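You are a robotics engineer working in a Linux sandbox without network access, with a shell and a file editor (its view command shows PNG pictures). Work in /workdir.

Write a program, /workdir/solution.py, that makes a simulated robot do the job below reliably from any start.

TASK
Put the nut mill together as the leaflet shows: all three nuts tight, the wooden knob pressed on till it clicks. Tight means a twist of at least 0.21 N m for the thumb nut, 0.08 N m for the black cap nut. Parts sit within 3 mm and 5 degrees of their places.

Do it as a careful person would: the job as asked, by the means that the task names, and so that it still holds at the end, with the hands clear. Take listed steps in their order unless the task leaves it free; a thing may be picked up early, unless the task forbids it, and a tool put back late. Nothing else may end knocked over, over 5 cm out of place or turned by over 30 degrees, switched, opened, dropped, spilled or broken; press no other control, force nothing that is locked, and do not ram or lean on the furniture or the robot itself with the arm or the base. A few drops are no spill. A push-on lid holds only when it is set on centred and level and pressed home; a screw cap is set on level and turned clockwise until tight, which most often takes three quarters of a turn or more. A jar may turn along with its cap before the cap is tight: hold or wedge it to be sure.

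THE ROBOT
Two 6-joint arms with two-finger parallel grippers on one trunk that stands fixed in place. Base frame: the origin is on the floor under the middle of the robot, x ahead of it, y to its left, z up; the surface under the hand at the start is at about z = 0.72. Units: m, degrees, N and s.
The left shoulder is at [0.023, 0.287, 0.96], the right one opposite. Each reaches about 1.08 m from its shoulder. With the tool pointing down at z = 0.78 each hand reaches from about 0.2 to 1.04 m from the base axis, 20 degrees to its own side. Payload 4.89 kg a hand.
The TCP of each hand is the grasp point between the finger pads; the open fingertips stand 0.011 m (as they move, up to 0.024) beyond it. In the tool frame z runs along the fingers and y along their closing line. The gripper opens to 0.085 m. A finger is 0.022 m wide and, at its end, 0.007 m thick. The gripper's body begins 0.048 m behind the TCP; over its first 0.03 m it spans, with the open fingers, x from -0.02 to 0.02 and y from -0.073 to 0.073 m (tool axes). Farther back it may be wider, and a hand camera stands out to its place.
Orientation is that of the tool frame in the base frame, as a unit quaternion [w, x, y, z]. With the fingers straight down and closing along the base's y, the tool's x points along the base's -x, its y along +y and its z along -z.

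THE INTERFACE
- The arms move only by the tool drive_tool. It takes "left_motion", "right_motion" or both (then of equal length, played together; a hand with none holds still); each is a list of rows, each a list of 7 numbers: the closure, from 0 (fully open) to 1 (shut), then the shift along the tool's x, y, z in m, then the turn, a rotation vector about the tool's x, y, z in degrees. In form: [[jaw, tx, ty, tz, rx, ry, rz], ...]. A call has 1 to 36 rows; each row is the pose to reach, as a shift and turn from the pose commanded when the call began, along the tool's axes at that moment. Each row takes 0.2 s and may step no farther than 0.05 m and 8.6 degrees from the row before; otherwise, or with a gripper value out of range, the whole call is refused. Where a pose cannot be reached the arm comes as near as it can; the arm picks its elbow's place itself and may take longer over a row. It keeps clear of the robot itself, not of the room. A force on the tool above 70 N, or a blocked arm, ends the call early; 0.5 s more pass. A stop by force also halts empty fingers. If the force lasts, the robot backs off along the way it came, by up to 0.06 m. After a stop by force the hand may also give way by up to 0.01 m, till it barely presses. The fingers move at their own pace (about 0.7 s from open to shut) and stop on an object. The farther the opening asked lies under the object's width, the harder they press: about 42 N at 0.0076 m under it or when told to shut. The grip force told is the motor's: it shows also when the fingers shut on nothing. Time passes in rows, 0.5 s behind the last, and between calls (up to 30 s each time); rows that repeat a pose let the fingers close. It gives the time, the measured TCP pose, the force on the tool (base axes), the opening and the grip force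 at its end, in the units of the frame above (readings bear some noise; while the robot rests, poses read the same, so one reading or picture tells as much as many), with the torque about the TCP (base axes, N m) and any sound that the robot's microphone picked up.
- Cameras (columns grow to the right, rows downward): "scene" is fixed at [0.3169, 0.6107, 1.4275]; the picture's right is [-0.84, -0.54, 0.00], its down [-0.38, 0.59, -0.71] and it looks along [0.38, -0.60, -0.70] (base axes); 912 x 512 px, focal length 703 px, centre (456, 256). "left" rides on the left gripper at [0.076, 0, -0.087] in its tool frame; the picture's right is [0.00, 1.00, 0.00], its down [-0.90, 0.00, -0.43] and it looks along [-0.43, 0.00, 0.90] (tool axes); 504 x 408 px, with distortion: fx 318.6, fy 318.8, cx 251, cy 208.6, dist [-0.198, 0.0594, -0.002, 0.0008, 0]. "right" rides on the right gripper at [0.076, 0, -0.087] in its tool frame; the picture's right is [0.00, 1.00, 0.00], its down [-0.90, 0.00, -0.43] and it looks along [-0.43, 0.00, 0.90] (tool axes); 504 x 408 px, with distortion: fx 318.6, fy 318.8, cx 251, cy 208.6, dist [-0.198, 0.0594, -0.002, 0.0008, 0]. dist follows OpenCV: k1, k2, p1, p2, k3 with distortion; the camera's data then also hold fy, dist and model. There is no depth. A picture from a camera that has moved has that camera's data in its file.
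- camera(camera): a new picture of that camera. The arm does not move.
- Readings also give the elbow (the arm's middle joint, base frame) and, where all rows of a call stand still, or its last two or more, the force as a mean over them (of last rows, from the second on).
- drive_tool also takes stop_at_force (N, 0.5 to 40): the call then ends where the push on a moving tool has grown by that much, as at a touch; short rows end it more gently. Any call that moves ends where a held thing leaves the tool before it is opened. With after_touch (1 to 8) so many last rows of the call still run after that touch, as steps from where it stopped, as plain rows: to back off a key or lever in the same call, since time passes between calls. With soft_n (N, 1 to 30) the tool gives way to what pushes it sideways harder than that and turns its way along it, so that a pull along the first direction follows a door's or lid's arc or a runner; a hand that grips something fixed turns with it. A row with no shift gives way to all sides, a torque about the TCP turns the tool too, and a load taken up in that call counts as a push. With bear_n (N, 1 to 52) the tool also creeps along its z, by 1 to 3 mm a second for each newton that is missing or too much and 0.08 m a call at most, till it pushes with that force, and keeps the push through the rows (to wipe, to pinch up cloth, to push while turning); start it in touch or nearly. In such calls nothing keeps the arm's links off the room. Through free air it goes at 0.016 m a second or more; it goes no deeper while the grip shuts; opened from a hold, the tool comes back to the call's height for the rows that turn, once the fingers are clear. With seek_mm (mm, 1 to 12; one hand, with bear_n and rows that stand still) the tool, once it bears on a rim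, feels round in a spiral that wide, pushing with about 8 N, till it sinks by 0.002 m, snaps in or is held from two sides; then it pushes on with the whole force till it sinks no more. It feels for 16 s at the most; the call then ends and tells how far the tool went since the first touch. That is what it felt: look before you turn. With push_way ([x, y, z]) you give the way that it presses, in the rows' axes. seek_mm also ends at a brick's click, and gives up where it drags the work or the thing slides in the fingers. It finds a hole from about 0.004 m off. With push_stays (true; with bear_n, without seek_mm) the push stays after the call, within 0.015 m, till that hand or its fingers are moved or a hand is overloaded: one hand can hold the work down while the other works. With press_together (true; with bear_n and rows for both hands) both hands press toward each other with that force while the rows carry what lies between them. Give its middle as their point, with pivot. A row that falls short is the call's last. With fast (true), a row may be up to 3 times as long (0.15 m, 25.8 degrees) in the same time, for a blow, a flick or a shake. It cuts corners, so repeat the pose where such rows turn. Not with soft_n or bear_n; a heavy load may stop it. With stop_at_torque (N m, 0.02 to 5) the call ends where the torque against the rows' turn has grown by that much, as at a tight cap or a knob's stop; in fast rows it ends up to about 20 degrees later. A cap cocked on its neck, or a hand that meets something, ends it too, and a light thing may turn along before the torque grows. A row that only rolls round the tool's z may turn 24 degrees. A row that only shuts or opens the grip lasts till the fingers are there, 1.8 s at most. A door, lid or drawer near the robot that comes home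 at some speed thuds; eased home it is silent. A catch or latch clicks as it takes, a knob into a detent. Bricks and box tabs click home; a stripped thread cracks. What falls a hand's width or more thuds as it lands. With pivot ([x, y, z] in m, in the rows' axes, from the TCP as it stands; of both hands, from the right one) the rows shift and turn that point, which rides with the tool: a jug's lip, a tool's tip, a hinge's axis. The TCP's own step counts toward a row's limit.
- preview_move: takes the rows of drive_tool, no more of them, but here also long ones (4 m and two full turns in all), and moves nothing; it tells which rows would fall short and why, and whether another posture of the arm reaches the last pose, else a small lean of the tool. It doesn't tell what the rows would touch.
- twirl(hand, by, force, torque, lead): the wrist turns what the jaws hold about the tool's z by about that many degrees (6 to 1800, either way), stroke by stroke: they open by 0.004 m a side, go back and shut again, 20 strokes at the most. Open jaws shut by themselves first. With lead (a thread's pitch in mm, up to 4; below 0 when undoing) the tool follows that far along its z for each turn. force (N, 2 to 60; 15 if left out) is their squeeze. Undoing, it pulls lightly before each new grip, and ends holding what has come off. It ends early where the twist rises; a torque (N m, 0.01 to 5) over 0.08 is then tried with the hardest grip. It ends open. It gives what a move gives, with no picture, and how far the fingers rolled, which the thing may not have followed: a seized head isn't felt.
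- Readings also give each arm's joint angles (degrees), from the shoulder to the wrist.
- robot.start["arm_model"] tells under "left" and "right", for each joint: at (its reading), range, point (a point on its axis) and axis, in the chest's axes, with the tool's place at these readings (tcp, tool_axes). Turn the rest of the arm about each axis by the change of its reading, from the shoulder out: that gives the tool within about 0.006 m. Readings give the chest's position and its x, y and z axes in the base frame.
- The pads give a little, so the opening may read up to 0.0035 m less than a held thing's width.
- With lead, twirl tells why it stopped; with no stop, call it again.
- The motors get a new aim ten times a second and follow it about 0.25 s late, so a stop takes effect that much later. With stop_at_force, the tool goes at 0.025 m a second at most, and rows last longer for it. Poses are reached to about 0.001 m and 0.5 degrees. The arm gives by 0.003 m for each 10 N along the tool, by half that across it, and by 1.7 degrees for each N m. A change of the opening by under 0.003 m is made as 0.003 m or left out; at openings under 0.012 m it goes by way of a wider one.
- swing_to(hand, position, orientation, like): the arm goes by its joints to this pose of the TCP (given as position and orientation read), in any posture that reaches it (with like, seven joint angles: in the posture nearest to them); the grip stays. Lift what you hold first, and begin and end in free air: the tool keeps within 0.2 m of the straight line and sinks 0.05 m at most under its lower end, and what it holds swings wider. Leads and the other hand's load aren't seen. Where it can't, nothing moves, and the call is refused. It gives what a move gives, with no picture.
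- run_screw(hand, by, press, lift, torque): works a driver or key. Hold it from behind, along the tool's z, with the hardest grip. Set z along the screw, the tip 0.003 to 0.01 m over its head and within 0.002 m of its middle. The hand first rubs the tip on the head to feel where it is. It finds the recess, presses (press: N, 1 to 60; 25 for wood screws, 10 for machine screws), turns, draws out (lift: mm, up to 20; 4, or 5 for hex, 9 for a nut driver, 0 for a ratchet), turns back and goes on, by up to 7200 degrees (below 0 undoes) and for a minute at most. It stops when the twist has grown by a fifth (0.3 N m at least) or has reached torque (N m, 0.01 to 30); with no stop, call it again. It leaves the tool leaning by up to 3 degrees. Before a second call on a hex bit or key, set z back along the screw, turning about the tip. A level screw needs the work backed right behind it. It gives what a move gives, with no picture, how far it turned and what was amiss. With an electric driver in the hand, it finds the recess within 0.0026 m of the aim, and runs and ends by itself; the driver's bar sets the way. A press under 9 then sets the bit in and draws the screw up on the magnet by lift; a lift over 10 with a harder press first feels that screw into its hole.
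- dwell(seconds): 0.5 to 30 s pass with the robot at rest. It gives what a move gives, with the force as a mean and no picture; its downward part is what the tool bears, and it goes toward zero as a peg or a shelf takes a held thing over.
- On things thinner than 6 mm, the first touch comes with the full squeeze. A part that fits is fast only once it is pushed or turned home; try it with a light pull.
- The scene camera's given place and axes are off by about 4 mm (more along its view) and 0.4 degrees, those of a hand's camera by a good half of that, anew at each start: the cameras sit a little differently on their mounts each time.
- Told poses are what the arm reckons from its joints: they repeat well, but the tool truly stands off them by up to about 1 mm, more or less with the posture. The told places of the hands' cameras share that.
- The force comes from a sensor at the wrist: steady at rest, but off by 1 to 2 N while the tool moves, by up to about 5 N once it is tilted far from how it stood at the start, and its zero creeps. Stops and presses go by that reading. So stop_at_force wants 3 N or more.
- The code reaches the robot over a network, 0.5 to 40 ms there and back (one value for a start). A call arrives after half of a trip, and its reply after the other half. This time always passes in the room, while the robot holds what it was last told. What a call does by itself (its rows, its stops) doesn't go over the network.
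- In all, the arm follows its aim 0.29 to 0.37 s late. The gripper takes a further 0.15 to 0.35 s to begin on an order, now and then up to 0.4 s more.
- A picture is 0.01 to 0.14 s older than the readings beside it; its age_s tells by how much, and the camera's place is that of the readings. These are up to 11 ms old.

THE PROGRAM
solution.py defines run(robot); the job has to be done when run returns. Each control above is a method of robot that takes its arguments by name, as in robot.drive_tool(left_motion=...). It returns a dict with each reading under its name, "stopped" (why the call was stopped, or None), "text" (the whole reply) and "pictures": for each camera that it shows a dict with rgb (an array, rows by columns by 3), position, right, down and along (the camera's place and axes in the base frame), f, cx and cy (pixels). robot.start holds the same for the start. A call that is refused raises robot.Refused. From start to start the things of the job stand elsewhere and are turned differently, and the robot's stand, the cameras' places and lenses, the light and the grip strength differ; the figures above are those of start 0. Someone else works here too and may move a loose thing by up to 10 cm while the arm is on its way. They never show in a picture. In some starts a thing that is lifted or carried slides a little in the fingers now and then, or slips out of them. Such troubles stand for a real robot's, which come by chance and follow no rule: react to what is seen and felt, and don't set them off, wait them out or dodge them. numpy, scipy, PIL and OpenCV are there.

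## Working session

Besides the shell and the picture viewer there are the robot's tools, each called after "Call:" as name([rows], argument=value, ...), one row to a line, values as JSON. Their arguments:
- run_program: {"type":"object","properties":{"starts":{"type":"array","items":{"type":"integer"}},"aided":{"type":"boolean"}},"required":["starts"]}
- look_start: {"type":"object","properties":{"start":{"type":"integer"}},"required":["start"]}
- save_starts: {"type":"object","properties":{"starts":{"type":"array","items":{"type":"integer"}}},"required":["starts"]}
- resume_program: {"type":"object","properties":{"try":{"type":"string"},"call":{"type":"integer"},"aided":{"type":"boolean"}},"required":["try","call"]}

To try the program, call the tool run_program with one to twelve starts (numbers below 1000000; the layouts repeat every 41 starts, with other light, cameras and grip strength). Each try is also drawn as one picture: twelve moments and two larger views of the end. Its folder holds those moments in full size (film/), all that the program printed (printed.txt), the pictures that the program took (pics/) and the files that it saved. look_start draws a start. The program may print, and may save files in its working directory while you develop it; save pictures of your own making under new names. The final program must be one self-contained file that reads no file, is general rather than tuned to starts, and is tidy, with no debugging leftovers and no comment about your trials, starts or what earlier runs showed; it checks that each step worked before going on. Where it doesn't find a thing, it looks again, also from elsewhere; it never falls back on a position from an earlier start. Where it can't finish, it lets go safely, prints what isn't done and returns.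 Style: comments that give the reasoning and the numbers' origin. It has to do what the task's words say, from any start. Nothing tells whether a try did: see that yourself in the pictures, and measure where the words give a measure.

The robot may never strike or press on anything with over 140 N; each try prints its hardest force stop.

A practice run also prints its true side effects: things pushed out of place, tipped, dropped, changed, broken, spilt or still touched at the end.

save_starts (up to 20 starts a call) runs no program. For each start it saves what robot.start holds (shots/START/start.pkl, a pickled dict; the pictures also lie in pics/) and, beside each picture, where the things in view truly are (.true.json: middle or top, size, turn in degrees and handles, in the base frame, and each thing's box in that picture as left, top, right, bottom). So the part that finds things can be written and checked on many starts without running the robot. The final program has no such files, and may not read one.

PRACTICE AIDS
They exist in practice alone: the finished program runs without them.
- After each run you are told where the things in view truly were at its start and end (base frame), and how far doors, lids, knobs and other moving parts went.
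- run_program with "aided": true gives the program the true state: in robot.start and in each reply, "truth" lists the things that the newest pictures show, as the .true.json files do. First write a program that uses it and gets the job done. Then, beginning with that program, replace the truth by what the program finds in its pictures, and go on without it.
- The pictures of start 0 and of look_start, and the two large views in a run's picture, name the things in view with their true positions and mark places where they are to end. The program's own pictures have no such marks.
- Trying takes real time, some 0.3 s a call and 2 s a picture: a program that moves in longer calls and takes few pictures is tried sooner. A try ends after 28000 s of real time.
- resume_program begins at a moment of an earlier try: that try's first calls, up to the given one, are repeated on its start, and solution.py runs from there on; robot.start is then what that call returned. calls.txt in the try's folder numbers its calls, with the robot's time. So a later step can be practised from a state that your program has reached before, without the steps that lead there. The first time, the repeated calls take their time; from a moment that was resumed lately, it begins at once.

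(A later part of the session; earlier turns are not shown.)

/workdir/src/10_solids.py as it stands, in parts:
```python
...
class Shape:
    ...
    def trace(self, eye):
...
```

View /workdir/runs/020_start56/film.png

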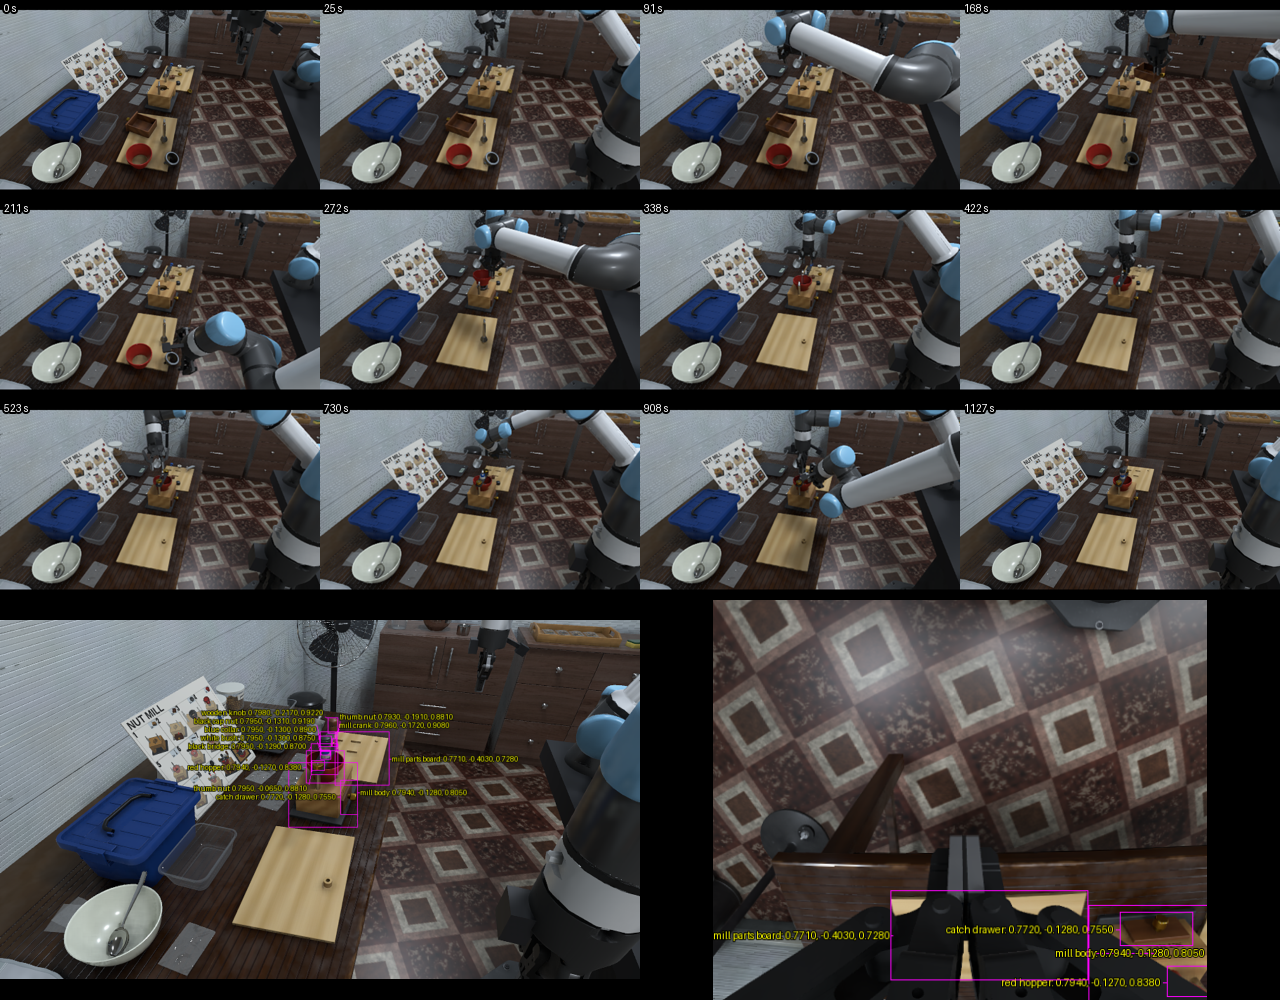

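```bash
cd /workdir && cat > tl.sh <<'E'
#!/bin/bash
# tl.sh RUN_START from [to]: trace excerpt
f=$(ls -d runs/*_start$1 | tail -1)/trace.txt; [[ $1 == *_* ]] && f=runs/$1/trace.txt
sed -n "/===== $2/,/^ *$2.* cpu /p" $f | sed -e 's/stopped in row \([0-9]*\) ([a-z]* hand): the /r\1 /' -e 's/; th.*//' -e 's/  */ /g' -e 's/\[ /[/g' -e 's/ \]/]/g' -e 's/fit_[a-z_]*\///' -e 's/mount\///' -e 's/take\/pick\/pick/pick/' -e 's/locate\/look_closely\/look_at/closely/' -e 's/changed by as much as was asked//' | grep -v "^ view" | cut -c1-${3:-170}
E
chmod +x tl.sh; ./tl.sh 56 knob
```

```text
===== knob
 999.0 r [246.2 15.5 102.6] off [0.6 0.7 0.5] 0.2d F [0.5 -0.3 1.6] Mz 0.00 gap 85.1 closely 
1001.8 r [298.8 -16.6 79.3] off [0.4 0.1 0.5] 0.3d F [-1.2 0.3 -1.4] Mz -0.16 gap 85.1 closely 
 settle knob [96, 97] score 0.50 [239.9 2.1 19.9] ERR [0.2 -0.3 0.1] tilt 79/82
 settle knob [96, 97] score 0.51 [239.8 2.2 20.] ERR [0.2 -0.2 0.1] tilt 80/82
 PLAN knob right cost 1.8/0.8 width 28 lean 35 -> 44 grip [-12.6 0. 38.6]
1007.6 r [260.2 -46.4 85.1] off [0.1 -0.2 -0.] 0.2d F [-1. -0.6 0.2] Mz 0.00 gap 39.9 pick/go 
 fit knob pick [98] score 0.51 moved [-0.1 -0. -0.] 0.0d ERR [0.1 -0.2 0.1] tilt 80/82
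1010.9 r [247. -14.5 36.1] off [0.2 -0.2 0.1] 0.2d F [-0.3 0.1 0.4] Mz -0.02 gap 39.9 pick/close_in 
1012.2 r [247. -14.4 36.] off [0.3 -0.2 0.] 0.2d F [-0.9 -0.3 0.2] Mz -0.01 gap 27.7 pick/set_jaws 
 fit knob refit_load [99] score 0.30 moved [-0.1 -0.3 -0.1] 0.0d ERR [-1. -0.5 -1.] tilt 80/83
 fit knob refit_load [99] score 0.40 moved [-0.1 0.2 -1.5] 3.7d ERR [-0.1 -0.8 -4.7] tilt 76/83
1018.7 r [74.4 -0.7 262.8] off [-0.6 0.2 -0.6] 0.4d F [3.2 -1.4 2.3] Mz -0.29 gap 27.7 insert/carry/go 
 fit knob refit_load [100] score 0.11 moved [0.2 -0. 0.] 0.0d ERR [-0. -0.7 0.1] tilt 1/4
 fit knob refit_load [100] score 0.17 moved [0.8 0.6 -0.7] 1.7d ERR [-1.2 -1.4 -3.6] tilt 23/4
 fit crank refit_crank [100] score 0.60 moved [0.2 0.2 -0.2] 0.3d ERR [0.3 0.2 1.] tilt 2/2
1022.0 r [74.4 -0.5 236.] off [-0.2 -0.9 14.] 0.3d F [3.2 -1. 2.1] Mz -0.29 gap 27.7 insert/slide STOP r12 force on the tool 
1040.0 r [75.8 6.2 221.1] off [6.7 -1.6 -14.9] 1.6d F [1.9 -4.1 10.1] Mz -0.16 gap 27.7 insert/slide/press {'the right tool went since the first touch': '[0.0058, -0.0018
1040.9 r [76. 6. 221.4] off [-0.2 -0.2 -0.6] 0.2d F [3.2 -6. 9.9] Mz -0.26 gap 27.7 insert/slide 
1043.0 r [76.3 5.8 222.6] off [-0.4 -0.4 0.6] 0.3d F [3.2 -1.2 1.3] Mz -0.29 gap 40.3 let_go/set_jaws 
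1044.4 r [33.8 5.3 261.8] off [-0.7 1. -3.9] 0.7d F [3.1 -0.9 0.9] Mz -0.28 gap 40.3 let_go/back_off 
 fit knob height_above [101] score 0.05 moved [-0.2 -0.3 1.4] 0.9d ERR [-6.7 2. 2.6] tilt 2/3
TROUBLE the knob doesn't sit right mount
1045.9 r [2.4 5. 295.5] off [-0.5 1.2 -1.1] 0.3d F [2.5 -1.3 2.3] Mz -0.22 gap 40.3 recover/back_off 
1048.6 r [-72.3 -4.3 294.] off [0.2 -0.1 -0.7] 0.3d F [-0.1 -0.8 0.3] Mz 0.03 gap 40.3 check_mill/look_at 
1050.3 r [-72.4 -4.3 293.9] off [0.1 0. -0.4] 0.2d F [0.4 -0.7 0.5] Mz 0.02 gap 85.1 check_mill/look_at/set_jaws 
 fit mill body refit_mill [102] score 0.34 moved [-0. 0.2 0.] 0.2d ERR [0.6 -0.1 0.1] tilt 0/0
1052.5 r [81.5 2.7 282.4] off [0.2 -0.3 -0.3] 0.1d F [0. -0.3 0.6] Mz 0.00 gap 85.1 closely 
1055.2 r [135.4 -25.2 260.7] off [-0.1 0.7 0.2] 0.3d F [-0.7 0.2 -1.5] Mz -0.09 gap 85.1 closely 
 settle knob [103, 104] score 0.43 [88.7 6.2 202.] ERR [0.1 -0.7 -0.1] tilt 0/3
 settle knob [103, 104] score 0.43 [88.7 6.2 202.] ERR [0.1 -0.7 -0.1] tilt 0/3
 PLAN knob right cost 0.5/0.4 width 28 lean 0 -> 2 grip [-0. 0. 40.9]
1062.8 r [89.4 6.7 284.7] off [0.3 -0.5 -0.2] 0.3d F [-0.2 0. 0.9] Mz -0.03 gap 40.3 pick/go 
 fit knob pick [105] score 0.41 moved [0.1 -0.1 -0.] 0.0d ERR [0.2 -0.8 -0.1] tilt 0/3
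1066.1 r [88.6 6.5 224.8] off [0.1 0.3 -0.1] 0.3d F [0.4 -0.2 1.1] Mz 0.00 gap 40.3 pick/close_in 
1067.5 r [88.6 6.8 225.1] off [0.4 0.3 0.2] 0.2d F [0.2 -0.1 0.9] Mz -0.02 gap 27.7 pick/set_jaws 
 fit knob refit_load [106] score 0.20 moved [0.3 0.4 0.] 0.0d ERR [0.5 -0.4 -0.1] tilt 0/3
 fit knob refit_load [106] score 0.24 moved [0.1 0. 0.] 2.5d ERR [1.8 0.9 -1.4] tilt 2/3
1069.0 r [87.9 0.2 265.5] off [0.1 -0.2 0.1] 0.2d F [0.4 -0.1 -0.2] Mz -0.01 gap 27.7 insert/carry/go 
 fit knob refit_load [107] score 0.26 moved [-0.1 0.5 0.7] 0.0d ERR [0.9 0.6 0.1] tilt 2/5
 fit knob refit_load [107] score 0.28 moved [0.5 -0.2 0.1] 3.0d ERR [4. 1.7 -1.9] tilt 11/5
 fit crank refit_crank [107] score 0.29 moved [2.6 -0. 0.] 3.5d ERR [-0.1 2.4 1.1] tilt 2/3
1072.4 r [88.2 5.8 238.2] off [0.3 -1.5 14.5] 0.1d F [0.4 -1.2 3.1] Mz -0.01 gap 27.7 insert/slide STOP r13 force on the tool 
1082.5 r [90.9 5.6 223.4] off [-0.2 -2.7 -14.8] 1.5d F [0.4 0.3 2.1] Mz -0.01 gap 27.7 insert/slide/press STOP stopped in row 3 (right hand): it sank and bears again, or 
1083.4 r [90.3 5.7 223.6] off [0.1 0.6 0.] 0.3d F [-0.1 0.7 3.5] Mz -0.01 gap 27.7 insert/slide 
1084.6 r [91. 5.7 222.3] off [0.1 -0.1 -1.3] 0.3d F [0.6 -0.3 0.3] Mz 0.00 gap 39.9 let_go/set_jaws 
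1086.1 r [93.2 6.2 281.9] off [0.2 -0.3 -1.] 0.1d F [0.2 -0.4 0.] Mz -0.01 gap 39.9 let_go/back_off 
 fit knob height_above [108] score 0.35 moved [2.2 -1.9 -4.8] 8.7d ERR [2.3 1.6 -3.5] tilt 10/3
1088.7 r [86.3 5.3 275.1] off [0. -0. -0.5] 0.4d F [0.5 -0.5 1.] Mz -0.02 gap 0.0 go_to_easiest 
1091.3 r [86.1 5.4 245.3] off [0.1 0.1 -0.3] 0.4d F [0.4 0.2 0.3] Mz -0.01 gap 0.0 fit_knob 
1093.6 r [85.9 5.9 240.3] off [0.6 0.3 -5.3] 0.4d F [0.3 -0.9 14.4] Mz 0.02 gap 0.0 press 
1095.8 r [87.4 7.1 238.7] off [1.2 -1.5 -1.6] 0.5d F [1.6 -3.7 26.9] Mz 0.03 gap 0.0 press {'heard': 'snap'}
1098.1 r [88.2 7. 238.8] off [-0.1 -0.8 0.1] 0.4d F [0.7 -8.6 36.1] Mz 0.02 gap 0.0 press 
1100.3 r [88.4 7.3 238.6] off [0.3 -0.2 -0.2] 0.3d F [0. -6.9 51.1] Mz 0.04 gap 0.0 press 
1101.2 r [84.5 3.4 246.2] off [-1.8 1.8 -29.4] 1.2d F [0.1 -0.6 0.] Mz -0.01 gap 0.0 fit_knob 
TROUBLE the knob doesn't click fit_knob
1102.9 r [84.3 5.2 307.2] off [0.1 1.3 -13.7] 0.8d F [0.6 -0.4 0.6] Mz 0.01 gap 0.0 recover/back_off 
1104.5 r [-0.5 -72.2 288.4] off [0.1 0.2 -6.4] 0.3d F [0.1 -0.1 0.1] Mz -0.01 gap 0.0 check_mill/look_at 
1106.4 r [-0.4 -72. 288.3] off [0.1 -0. -3.3] 0.2d F [0.3 0.1 -0.3] Mz 0.00 gap 85.1 check_mill/look_at/set_jaws 
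 fit mill body refit_mill [109] score 0.44 moved [0.2 -0.1 0.1] 0.4d ERR [0.8 -0.2 0.2] tilt 0/0
1109.5 r [85.2 4.9 273.6] off [-0.4 1.1 -2.] 0.1d F [0. -0.4 0.4] Mz -0.02 gap 0.0 go_to_easiest 
1112.2 r [85.5 5.3 244.4] off [0. 0.7 -1.2] 0.2d F [0.1 -0.7 -0.1] Mz 0.00 gap 0.0 fit_knob 
1114.5 r [86.8 6. 240.1] off [0.7 -0.6 -5.5] 0.3d F [-0.1 -2.9 15.] Mz 0.04 gap 0.0 press 
1116.7 r [87.9 7.1 238.7] off [1.1 -1.1 -1.4] 0.5d F [-0.3 -4.8 30.7] Mz 0.03 gap 0.0 press 
1119.0 r [88. 7.4 238.6] off [0.3 -0.1 -0.1] 0.4d F [0.5 -6.4 42.6] Mz 0.01 gap 0.0 press 
1121.3 r [87.9 7.5 238.5] off [0.1 0. -0.1] 0.1d F [0.2 -6.5 52.3] Mz 0.02 gap 0.0 press 
1122.1 r [84.1 3.2 247.3] off [-2. 2.2 -28.3] 1.2d F [1. -0.4 0.] Mz 0.00 gap 0.0 fit_knob 
TROUBLE the knob doesn't click fit_knob
 knob cpu 8 rss 401 mounts 
```

```bash
cd /workdir && ./tl.sh 56 "first thumb" | sed -n '8,200p' | awk 'NR<28 || NR>42'; grep -h STROKE runs/020_*/trace.txt | awk '$7>0.04 || $7<-0.04' | head -50
```

```text
 371.8 r [306.9 -37.3 94.7] off [-0.1 0.2 1.] 0.3d F [0.7 -0.4 0.7] Mz 0.01 gap 41.4 pick/go 
 fit thumb nut pick [49] score 0.40 moved [0.1 -0.2 -0.] 0.0d ERR [-0.2 -0.2 -0.5] tilt 0/0
 375.3 r [306.7 -37.5 33.7] off [-0.2 0.5 -0.] 0.4d F [0. -0.3 0.1] Mz 0.03 gap 41.4 pick/close_in 
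 377.2 r [306.7 -37.5 33.6] off [-0.2 0.5 -0.1] 0.4d F [-0.2 -0.1 0.4] Mz 0.03 gap 28.9 pick/set_jaws 
 fit thumb nut refit_load [50] score 0.28 moved [-0.1 0.1 0.] 0.0d ERR [0.7 -0.1 -1.5] tilt 0/0
 fit thumb nut refit_load [50] score 0.49 moved [-0.3 -0.7 1.4] 3.1d ERR [2.2 2.7 -5.1] tilt 2/0
 381.0 r [66. -2.8 223.3] off [-0.4 -0.3 -0.4] 0.4d F [0.1 0.1 0.3] Mz -0.02 gap 28.9 insert/carry/go 
 fit thumb nut refit_load [51] score 0.39 moved [-0.1 -0.1 0.2] 0.0d ERR [2.7 2.5 -4.5] tilt 0/2
 fit thumb nut refit_load [51] score 0.41 moved [-0.4 -0.4 0.8] 0.1d ERR [2.3 2.2 -3.9] tilt 0/2
 fit mill body refit_mill [51] score 0.42 moved [-0.1 -0.2 0.] 0.1d ERR [0.2 0.3 -0.5] tilt 0/0
 384.6 r [65.7 -2. 195.9] off [0.3 -0. 6.4] 0.3d F [0.3 -0.4 1.] Mz 0.01 gap 28.9 insert/slide STOP r12 force on the tool 
 389.3 r [63.7 -0.2 187.8] off [1.8 2. -8.1] 0.4d F [-0.3 0.3 0.9] Mz -0.02 gap 28.9 insert/slide/press STOP stopped in row 3 (right hand): it sank and bears again, or is
 391.1 r [63.7 -0. 188.2] off [0.2 -0. -1.3] 0.3d F [0.2 0. -0.7] Mz 0.00 gap 28.9 insert/slide 
 393.2 r [63.8 0.2 189.] off [0.4 -0.1 -0.5] 0.1d F [0.1 -0.1 -0.2] Mz -0.01 gap 42.2 let_go/set_jaws 
 394.7 r [65.4 -1.6 249.4] off [-0.3 0.1 0.2] 0.1d F [0.4 -0.1 -0.2] Mz -0.01 gap 42.2 let_go/back_off 
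 fit thumb nut height_above [52] score 0.44 moved [0. 0.1 -1.3] 0.7d ERR [0.2 0.5 -1.6] tilt 1/0
 399.8 r [63. 0.6 240.9] off [0.4 0.1 -0.4] 0.4d F [0.2 0.3 0.6] Mz -0.01 gap 38.0 tighten/go 
 fit mill body refit_mill [53] score 0.40 moved [1.3 0.2 0.] 0.3d ERR [1.5 0.5 -0.5] tilt 0/0
 403.1 r [62.8 0.1 181.3] off [0. 0.3 0.1] 0.3d F [0.5 -0.1 0.2] Mz -0.01 gap 38.0 tighten/close_in 
 404.4 r [63.3 0.1 181.3] off [0. -0.2 0.1] 0.4d F [-0.2 -2. 1.2] Mz 0.01 gap 29.6 tighten/grip/set_jaws 
 406.9 r [64. -1.9 180.9] off [-2. -0.9 0.2] 0.6d F [-9.1 -4.4 2.2] Mz 0.03 gap 29.6 tighten/stroke/turn_to 
 409.0 r [62.7 -0.4 180.2] off [-0.5 0.4 0.] 0.1d F [-2.6 -0.6 0.1] Mz 0.03 gap 29.6 tighten/stroke/turn_to 
 409.8 r [63. -0.1 180.1] off [-0.2 0.1 -0.] 0.2d F [-0.5 -0.7 0.5] Mz 0.01 gap 29.6 tighten/stroke/turn_to 
 411.1 r [63. -0.1 180.2] off [-0.2 0.1 0.1] 0.3d F [-0.4 0.1 0.1] Mz -0.02 gap 37.6 tighten/stroke/release/set_jaws 
 STROKE to 320 of 320 twist 0.030
 413.1 r [62.8 -0.1 180.4] off [-0.2 0.3 -0.2] 0.2d F [0.1 -0.3 -0.4] Mz 0.01 gap 37.6 tighten/turn_to 
 415.3 r [62.9 0.2 181.2] off [0.1 0.2 0.1] 0.2d F [0.3 0.1 -0.2] Mz 0.00 gap 37.6 tighten/turn_to 
 STROKE to 320 of 320 twist 0.040
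 439.7 r [63. -0. 180.5] off [-0.1 0.1 -0.1] 0.5d F [0.6 0.1 0.9] Mz 0.01 gap 37.6 tighten/turn_to 
 441.7 r [62.7 0.3 181.1] off [0.2 0.4 -0.] 0.2d F [-0.3 -0.3 0.5] Mz 0.01 gap 37.6 tighten/turn_to 
 442.6 r [62.7 0.3 181.1] off [0.2 0.4 -0.1] 0.1d F [-0.2 -0.5 0.2] Mz 0.00 gap 37.6 tighten/turn_to 
 443.9 r [63.6 0.1 181.4] off [-0.1 -0.7 0.2] 0.3d F [-0.7 -2.7 0.3] Mz 0.00 gap 29.3 tighten/grip/set_jaws 
 446.3 r [63.6 -1.3 180.8] off [-1.4 -0.5 0.1] 0.2d F [-2.9 -4. 0.6] Mz 0.04 gap 28.9 tighten/stroke/turn_to 
 448.5 r [63.3 -0.9 180.3] off [-1. -0.2 0.1] 0.3d F [-2.7 -1. 0.9] Mz 0.04 gap 28.9 tighten/stroke/turn_to 
 449.3 r [63.2 -0.9 180.2] off [-1. -0.1 0.1] 0.3d F [-3.7 -1.4 0.2] Mz 0.02 gap 28.9 tighten/stroke/turn_to 
 450.6 r [63. 0.3 180.4] off [0.2 0.1 0.3] 0.6d F [0. -0.7 0.2] Mz 0.01 gap 37.6 tighten/stroke/release/set_jaws 
 STROKE to 320 of 320 twist 0.011
 452.6 r [62.5 0.1 180.7] off [0. 0.6 0.1] 0.4d F [0.1 -0.3 0.3] Mz 0.02 gap 37.6 tighten/turn_to 
 454.7 r [63.2 -0.1 180.6] off [-0.2 -0.1 -0.5] 0.3d F [0.1 -0.1 0.] Mz -0.01 gap 37.6 tighten/turn_to 
 455.5 r [63.4 -0.4 180.7] off [-0.5 -0.3 -0.5] 0.2d F [0.6 -0.2 0.3] Mz 0.01 gap 37.6 tighten/turn_to 
 456.8 r [63.7 -0.4 180.9] off [-0.2 -0.5 -0.1] 0.1d F [0.1 -1.4 0.5] Mz 0.03 gap 29.3 tighten/grip/set_jaws 
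 458.9 r [63.6 -0.7 180.3] off [-0.8 -0.5 -0.4] 0.3d F [-3.1 -2.9 0.7] Mz 0.04 gap 28.9 tighten/stroke/turn_to 
 460.9 r [63.5 -1.1 179.7] off [-1.2 -0.4 -0.5] 0.2d F [-2.2 -4.7 0.5] Mz 0.04 gap 28.9 tighten/stroke/turn_to 
 461.8 r [63.5 -1. 179.6] off [-1.1 -0.4 -0.5] 0.3d F [-5.8 -5.2 0.3] Mz 0.03 gap 28.9 tighten/stroke/turn_to 
 463.6 r [63.5 -1. 179.6] off [-1.1 -0.4 -0.5] 0.3d F [0.4 -0.1 0.5] Mz -0.01 gap 37.6 tighten/stroke/release/set_jaws 
 STROKE to 320 of 320 twist 0.043
 465.7 r [62. 0.7 180.6] off [0.6 1. -0.] 0.3d F [-0.1 0.1 0.1] Mz -0.02 gap 37.6 tighten/turn_to 
 467.8 r [62.8 0.7 181.7] off [0.6 0.2 0.6] 0.0d F [0.4 -0.1 -0.1] Mz 0.02 gap 37.6 tighten/turn_to 
 468.6 r [63.3 -0.1 181.6] off [-0.2 -0.2 0.4] 0.2d F [0.3 -0.2 0.3] Mz -0.01 gap 37.6 tighten/turn_to 
 470.1 r [63.7 -0.1 181.8] off [-0.1 -0.5 0.4] 0.1d F [0.6 -1.7 0.2] Mz 0.00 gap 29.3 tighten/grip/set_jaws 
 472.9 r [63.6 -0.6 181.2] off [-0.7 -0.5 0.5] 0.3d F [-3.6 -2.6 2.] Mz 0.03 gap 28.9 tighten/stroke/turn_to 
 476.0 r [63.6 -1.2 180.7] off [-1.3 -0.5 0.5] 0.4d F [-6.3 -5.7 3.5] Mz 0.02 gap 28.9 tighten/stroke/turn_to 
 476.9 r [63.6 -1.3 180.6] off [-1.4 -0.5 0.5] 0.2d F [-6.5 -3.3 3.] Mz 0.03 gap 28.9 tighten/stroke/turn_to 
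 478.5 r [63.6 -1.3 180.6] off [-1.4 -0.5 0.5] 0.3d F [-0.1 0. 0.3] Mz 0.00 gap 38.0 tighten/stroke/release/set_jaws 
 STROKE to 320 of 320 twist 0.031
 480.6 r [62.1 1.1 180.3] off [1. 0.9 -0.3] 0.2d F [0.1 0.1 0.4] Mz 0.00 gap 38.0 tighten/turn_to 
 482.6 r [62.5 0.2 180.5] off [0.1 0.6 -0.6] 0.2d F [0.2 -0.6 0.2] Mz 0.00 gap 38.0 tighten/turn_to 
 483.5 r [63.5 0.4 181.6] off [0.3 -0.4 0.4] 0.2d F [-0.1 -0.1 -0.5] Mz 0.00 gap 38.0 tighten/turn_to 
 484.8 r [63.9 0.3 181.7] off [0.1 -0.6 0.3] 0.1d F [-0.3 -2. -0.5] Mz 0.02 gap 29.3 tighten/grip/set_jaws 
 487.2 r [63.7 -1.7 181.3] off [-1.8 -0.6 0.6] 0.2d F [-6.6 -5.4 2.4] Mz 0.02 gap 28.9 tighten/stroke/turn_to 
 489.1 r [62.7 -1.1 180.7] off [-1.2 0.4 0.5] 45.9d F [-0.9 -0.7 0.9] Mz -0.20 gap 28.5 tighten/stroke/turn_to STOP r6 torque grew by the amount asked
 489.9 r [62.7 -1.1 180.7] off [-1.2 0.4 0.4] 1.0d F [-4.4 0.4 2.6] Mz 0.27 gap 28.5 tighten/stroke/turn_to 
 490.8 r [62.9 -1. 180.7] off [-1.1 0.2 0.4] 0.7d F [-6.9 0. 4.] Mz 0.37 gap 28.9 tighten/stroke/turn_to 
 492.4 r [62.9 -1.1 180.7] off [-0.6 0.1 0.2] 0.3d F [0.4 0.7 0.7] Mz 0.00 gap 38.0 tighten/stroke/release/set_jaws 
 STROKE to 259 of 320 twist 0.372
 494.1 r [63.3 1.1 239.9] off [1.6 -0.2 -0.7] 0.4d F [-0.2 0.4 -0.4] Mz -0.02 gap 38.0 tighten/back_off 
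 fit thumb nut height_above [54] score 0.42 moved [0. -0.3 -0.9] 1.9d ERR [1.2 0.3 -0.3] tilt 2/0
 first thumb nut cpu 6 rss 401 mounts 
       STROKE to 320 of 320 twist 0.043
       STROKE to 320 of 320 twist 0.043
       STROKE to 259 of 320 twist 0.372
       STROKE to 257 of 320 twist 0.374
       STROKE to 241 of 320 twist 0.229
       STROKE to 320 of 320 twist 0.042
       STROKE to 218 of 320 twist 0.302
       STROKE to 256 of 320 twist 0.351
       STROKE to 320 of 320 twist 0.050
       STROKE to 29 of 320 twist 0.199
       STROKE to 51 of 320 twist 0.167
       STROKE to 319 of 320 twist 0.240
       STROKE to 320 of 320 twist 0.049
       STROKE to 320 of 320 twist 0.052
       STROKE to 245 of 320 twist 0.350
       STROKE to 261 of 320 twist 0.390
       STROKE to 320 of 320 twist 0.041
       STROKE to 242 of 320 twist 0.354
       STROKE to 242 of 310 twist 0.220
       STROKE to 270 of 320 twist 0.420
       STROKE to 277 of 320 twist 0.313
       STROKE to 60 of 320 twist 0.290
```

```bash
cd /workdir && grep -h "heard" runs/020_*/trace.txt | sed 's/.*gap [0-9.]* //' | cut -c1-150; for s in 65 67; do echo; ./tl.sh $s knob | head -14; done; ./tl.sh 58 "second thumb" | head -60
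```

```text
fit_knob/press  {'heard': 'snap'}
fit_knob/mount/insert/carry/go STOP stopped in row 5 (left hand): the held thing left the tool; the commanded pose is now the measured one {'heard': '
recover/let_go/set_jaws  {'heard': 'thud, thud, thud'}
recover/let_go/set_jaws  {'heard': 'thud, thud, thud, thud'}

===== knob
1424.9 r [374.9 -383.6 279.4] off [0.9 -0.9 0.7] 0.2d F [-0.4 -0.1 0.8] Mz 0.01 gap 85.2 closely/park/go 
1428.1 l [-259.4 -106.6 97.8] off [-0.1 -0.3 -0.6] 0.2d F [-1.2 1.3 0.5] Mz 0.02 gap 0.0 closely 
1429.8 l [-259.5 -106.6 97.9] off [-0. -0. -0.2] 0.2d F [-1.4 1.2 0.2] Mz 0.02 gap 85.2 closely/set_jaws 
1432.6 l [-287.7 -55.2 79.] off [0.2 -0.2 0.2] 0.2d F [-2.3 1.7 3.7] Mz 0.31 gap 85.2 closely 
 settle knob [147, 148] score 0.51 [-259.5 -98.2 22.] ERR [0.5 0.8 1.2] tilt 80/82
 settle knob [147, 148] score 0.51 [-259.4 -98.2 22.] ERR [0.5 0.8 1.2] tilt 80/82
 PLAN knob left cost 1.8/0.8 width 28 lean 35 -> 45 grip [-12.6 0. 38.6]
1440.0 l [-311.9 -98.3 87.1] off [-0.1 -0.1 -0.] 0.1d F [-1.1 3.2 1.8] Mz 0.16 gap 39.6 pick/go 
 fit knob pick [149] score 0.48 moved [-0.2 -0.1 -0.] 0.0d ERR [0.3 0.7 1.2] tilt 80/82
1443.5 l [-277.8 -99. 38.] off [-0.6 0.3 -0.1] 0.2d F [-1.1 3.1 1.7] Mz 0.15 gap 39.6 pick/close_in 
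1445.0 l [-277.9 -99. 38.1] off [-0.6 0.4 0.] 0.2d F [-1.3 3.3 2.2] Mz 0.15 gap 27.6 pick/set_jaws 
 fit knob refit_load [150] score 0.45 moved [-0.3 0.3 -0.2] 0.0d ERR [-0.1 1. 1.] tilt 80/83
 fit knob refit_load [150] score 0.47 moved [1.1 -0.4 -0.3] 5.9d ERR [-0.5 0.2 -2.1] tilt 79/83

===== knob
1040.5 r [169.4 154.4 95.8] off [-0.4 0. -0.9] 0.2d F [-0.5 0.8 0.6] Mz 0.05 gap 84.9 closely 
1043.7 r [222.9 125.8 74.9] off [-0.2 0.2 0.2] 0.3d F [0.8 0.7 -1.1] Mz 0.08 gap 84.9 closely 
 settle knob [104, 105] score 0.43 [164.5 147.3 14.9] ERR [-1. 0.9 -1.2] tilt 110/107
 settle knob [104, 105] score 0.43 [164.5 147.3 14.9] ERR [-1. 0.9 -1.2] tilt 110/107
 PLAN knob right cost 2.2/1.4 width 28 lean 5 -> 20 grip [-18.7 0. 21.]
1062.2 r [170.9 160.2 91.] off [0. 0.4 -0.1] 0.1d F [0.5 0.7 0.9] Mz 0.07 gap 39.6 take/set_aside/pick/pick/go 
 fit knob pick [106] score 0.59 moved [0.6 -0.1 -0.] 0.0d ERR [-0.5 0.8 -1.2] tilt 110/107
1065.6 r [169.1 155.9 30.7] off [-0.1 -0.2 -0.7] 0.1d F [0. 0.2 0.4] Mz 0.06 gap 39.6 take/set_aside/pick/pick/close_in 
1066.9 r [169.1 155.9 30.8] off [-0.1 -0.2 -0.6] 0.1d F [0.5 0.2 0.9] Mz 0.06 gap 27.6 take/set_aside/pick/pick/set_jaws 
 fit knob refit_load [107] score 0.35 moved [-0.2 0.2 0.] 0.0d ERR [-0.7 1. -1.2] tilt 110/107
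 fit knob refit_load [107] score 0.49 moved [0.6 -0.4 -0.] 3.3d ERR [-0.2 0.6 -2.6] tilt 107/107
1074.7 r [-182.6 -74.1 66.7] off [0.4 0.2 -0.2] 0.3d F [0.5 0.3 0.5] Mz 0.05 gap 27.1 take/set_aside/put_down/carry/go 
1077.4 r [-182.6 -74.4 39.9] off [0.2 0.1 1.] 0.3d F [0.2 0.6 2.2] Mz 0.04 gap 27.1 take/set_aside/put_down 
===== second thumb nut
 491.4 l [-501.6 -272. 279.3] off [-0.3 -0.2 -1.5] 0.5d F [-0.8 -0.1 0.] Mz 0.01 gap 37.6 closely/park/go 
 494.0 r [328.2 -86. 90.] off [-0.3 0.2 -0.3] 0.4d F [-0.2 -0.4 0.] Mz 0.00 gap 84.8 closely 
 497.1 r [356.3 -36.5 71.4] off [-0.3 0.4 0.7] 0.2d F [-1.2 -1.7 -2.3] Mz -0.15 gap 84.8 closely 
 settle thumb nut [55, 56] score 0.41 [326.9 -78.5 13.7] ERR [1.2 0.5 -0.7] tilt 0/0
 settle thumb nut [55, 56] score 0.41 [326.9 -78.5 13.7] ERR [1.2 0.5 -0.7] tilt 0/0
 PLAN thumb nut right cost 0.7/0.4 width 30 lean 0 -> 0 grip [-0. 0. 27.4]
 502.9 r [327. -77.7 93.8] off [0.6 -0. 0.2] 0.4d F [0.5 -0.8 0.7] Mz 0.00 gap 41.6 pick/go 
 fit thumb nut pick [57] score 0.49 moved [-0.3 -0.2 -0.] 0.0d ERR [0.8 0.3 -0.7] tilt 0/0
 506.5 r [327.4 -78.7 33.8] off [0.1 -0.3 0.2] 0.3d F [0.5 -0.8 0.] Mz 0.01 gap 41.6 pick/close_in 
 507.9 r [327.4 -78.6 34.] off [0.2 -0.3 0.4] 0.3d F [0.4 -0.6 -0.1] Mz 0.02 gap 29.0 pick/set_jaws 
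 fit thumb nut refit_load [58] score 0.36 moved [-0.2 0.8 0.] 0.0d ERR [0.6 1.2 -1.7] tilt 0/0
 fit thumb nut refit_load [58] score 0.31 moved [-0.3 -0.5 1.2] 0.1d ERR [2.3 3.5 -5.5] tilt 0/0
 509.9 r [327.4 -78.4 176.] off [-64.8 -391.8 -44.5] 4.7d F [0.5 -0.6 -0.6] Mz -0.01 gap 0.0 insert/carry/go STOP r4 held thing left the tool
TROUBLE the right hand didn't get through: r4 held thing left the tool
 511.5 r [327.2 -78.6 176.2] off [-0.2 0.2 0.2] 0.0d F [0.7 -0.5 -0.2] Mz -0.01 gap 42.2 recover/let_go/set_jaws 
 512.9 r [327.4 -78.5 235.8] off [0. -0.3 -0.3] 0.0d F [0. -0.7 -0.5] Mz -0.01 gap 42.2 recover/let_go/back_off 
 515.3 r [63.8 -39.3 294.4] off [-0.5 0.7 0.3] 0.3d F [0.2 -0.8 -0.3] Mz -0.01 gap 42.2 check_mill/look_at 
 516.9 r [64.3 -39.4 294.3] off [-0.2 -0.2 0.1] 0.2d F [0.5 -0.4 -0.1] Mz 0.01 gap 85.1 check_mill/look_at/set_jaws 
 fit mill body refit_mill [59] score 0.50 moved [-0. -0. -0.] 0.2d ERR [0.8 0. -0.3] tilt 0/0
 520.9 r [268.1 -48.8 252.7] off [0.5 -0.8 -0.6] 0.2d F [0.7 0.1 -0.9] Mz 0.01 gap 85.1 locate/overview/look_at 
 524.2 r [340.6 -175.1 243.] off [0.4 0.4 0.1] 0.2d F [-0.2 -1. -0.5] Mz -0.01 gap 85.1 locate/overview/look_at 
 528.1 r [450.7 -89.9 193.4] off [0.3 -0.1 -0.5] 0.3d F [-1.7 -3.4 -1.3] Mz -0.12 gap 85.1 locate/overview/look_at 
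 532.4 r [347.2 -7. 219.1] off [-0.4 0.3 0.4] 0.1d F [-0.7 -1.4 -2.1] Mz -0.09 gap 85.1 locate/overview/look_at 
 537.2 r [361.5 -66.2 248.3] off [0.1 0.3 -0.7] 0.1d F [1.1 -0.1 -0.3] Mz -0.02 gap 85.1 locate/overview/look_at 
 541.5 r [248.8 -174.7 196.2] off [0.1 -0.1 0.3] 0.1d F [2.9 -0.1 2.3] Mz -0.29 gap 85.1 locate/overview/look_at 
 found thumb nut score 0.39 [598.5 -362.8 730.9] yaw -137 ERR [0.5 0.2 -4.1] tilt 0/180
 546.7 r [275.6 -160.5 62.9] off [0.6 -0.3 -0.1] 0.1d F [2.5 0.3 2.] Mz -0.29 gap 85.1 closely 
 549.6 r [325.8 -137.4 85.1] off [-0. 0.1 0.2] 0.1d F [0.5 -0.7 0.2] Mz 0.03 gap 85.1 closely 
 settle thumb nut [66, 67] score 0.29 [316.5 -123.8 9.8] ERR [0.5 -0.1 -4.8] tilt 0/180
 settle thumb nut [66, 67] score 0.38 [316.5 -123.8 14.] ERR [0.5 -0.1 -0.7] tilt 180/180
 PLAN thumb nut right cost 5.2/2.9 width 30 lean 45 -> 45 grip [-11.9 0. -10.7]
 564.5 r [331.8 -71.8 74.7] off [-0.1 0.5 0.2] 0.1d F [0. -1.6 -1.9] Mz -0.09 gap 42.2 take/set_aside/pick/pick/go 
 fit thumb nut pick [68] score 0.42 moved [0.2 0.1 -0.] 0.0d ERR [0.7 0. -0.7] tilt 180/180
 567.7 r [319.6 -112.4 32.5] off [-0.3 0.2 0.3] 0.2d F [-0.4 -1.3 -1.6] Mz -0.06 gap 42.2 take/set_aside/pick/pick/close_in 
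 569.7 r [319.7 -112.2 32.6] off [-0.1 0.2 0.4] 0.2d F [0. -0.7 -1.1] Mz -0.01 gap 28.4 take/set_aside/pick/pick/set_jaws 
 fit thumb nut refit_load [69] score 0.36 moved [-1. -0.1 0.9] 0.0d ERR [-0.3 -0.1 -0.8] tilt 180/179
 fit thumb nut refit_load [69] score 0.51 moved [-0.1 0.1 0.2] 0.4d ERR [-1. 1. -6.9] tilt 180/179
 575.9 r [-156.3 -143.1 60.5] off [0.5 -0.1 -0.5] 0.2d F [0.7 -2.1 0.9] Mz 0.19 gap 28.4 take/set_aside/put_down/carry/go 
 578.9 r [-156. -142.9 35.9] off [0.7 -0.4 2.9] 0.4d F [0.7 -2. 0.7] Mz 0.18 gap 28.4 take/set_aside/put_down STOP r10 force on the tool 
 580.1 r [-156. -142.9 36.] off [0. 0. 0.1] 0.8d F [0.5 -2.2 0.8] Mz 0.18 gap 41.6 take/set_aside/put_down/let_go/set_jaws 
 581.5 r [-138.5 -181.8 78.5] off [-0.6 0.3 0.] 0.4d F [1. -1.9 0.6] Mz 0.17 gap 41.6 take/set_aside/put_down/let_go/back_off 
 585.6 r [396.8 -304.3 279.8] off [0.6 -0.1 -0.1] 0.2d F [0.6 -0.1 -0.1] Mz -0.03 gap 41.6 take/closely/park/go 
 588.8 l [-168.3 -127.6 100.6] off [-0.2 -0.8 -0.7] 0.2d F [-1. 0.2 0.1] Mz -0.01 gap 37.6 take/closely 
 590.2 l [-168.4 -127.5 100.7] off [0. -0.3 -0.3] 0.1d F [-0.5 0.4 0.1] Mz 0.00 gap 84.8 take/closely/set_jaws 
 592.8 l [-194.9 -73.9 79.8] off [0.2 0.6 0.4] 0.2d F [-0.6 1.4 1.8] Mz 0.15 gap 84.8 take/closely 
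 settle thumb nut [70, 71] score 0.48 [-158.8 -124.8 22.3] ERR [0.1 -0.2 0.2] tilt 88/90
 settle thumb nut [70, 71] score 0.40 [-160.1 -121.4 21.3] ERR [3.4 1.3 -0.8] tilt 87/90
 PLAN thumb nut left cost 2.1/0.7 width 30 lean 43 -> 45 grip [-12.6 0. 22.2]
 596.9 l [-181.7 -74.6 78.8] off [-0.1 -0.2 -0.3] 0.4d F [-0.4 1.9 1.2] Mz 0.18 gap 42.2 pick/go 
 fit thumb nut pick [72] score 0.40 moved [-0. 0.4 -0.] 0.0d ERR [0. 0.3 0.2] tilt 88/90
 600.1 l [-164.8 -111.9 35.3] off [-0. -0.4 -0.1] 0.3d F [-0.4 1.5 1.9] Mz 0.16 gap 42.2 pick/close_in 
 602.1 l [-164.9 -111.8 35.3] off [0.1 -0.3 -0.1] 0.3d F [-0.3 1. 1.8] Mz 0.13 gap 30.0 pick/set_jaws 
 fit thumb nut refit_load [73] score 0.36 moved [0.4 -0.3 -0.2] 0.0d ERR [0.5 0. -0.] tilt 88/90
 fit thumb nut refit_load [73] score 0.57 moved [0.1 -0.6 0.2] 2.0d ERR [-1. -0.1 -5.] tilt 95/90
 607.9 l [-57.5 -18.9 214.5] off [-0.2 -0.1 0.4] 0.4d F [-0.6 -1. -2.7] Mz 0.11 gap 30.0 insert/carry/go 
 fit thumb nut refit_load [74] score 0.53 moved [0.3 0.1 -0.3] 0.0d ERR [5.3 2.1 -0.] tilt 1/5
 fit thumb nut refit_load [74] score 0.50 moved [-0.6 -0.1 -0.3] 0.2d ERR [6.2 2. 0.] tilt 1/5
 fit mill body refit_mill [74] score 0.41 moved [-0.2 -0.3 -0.] 0.2d ERR [0.6 -0.3 -0.4] tilt 0/0
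 611.2 l [-57.2 -19.4 190.] off [-0.5 -0.3 9.6] 0.4d F [-0.4 -1.4 -1.4] Mz 0.12 gap 30.0 insert/slide STOP r13 force on the tool 
```

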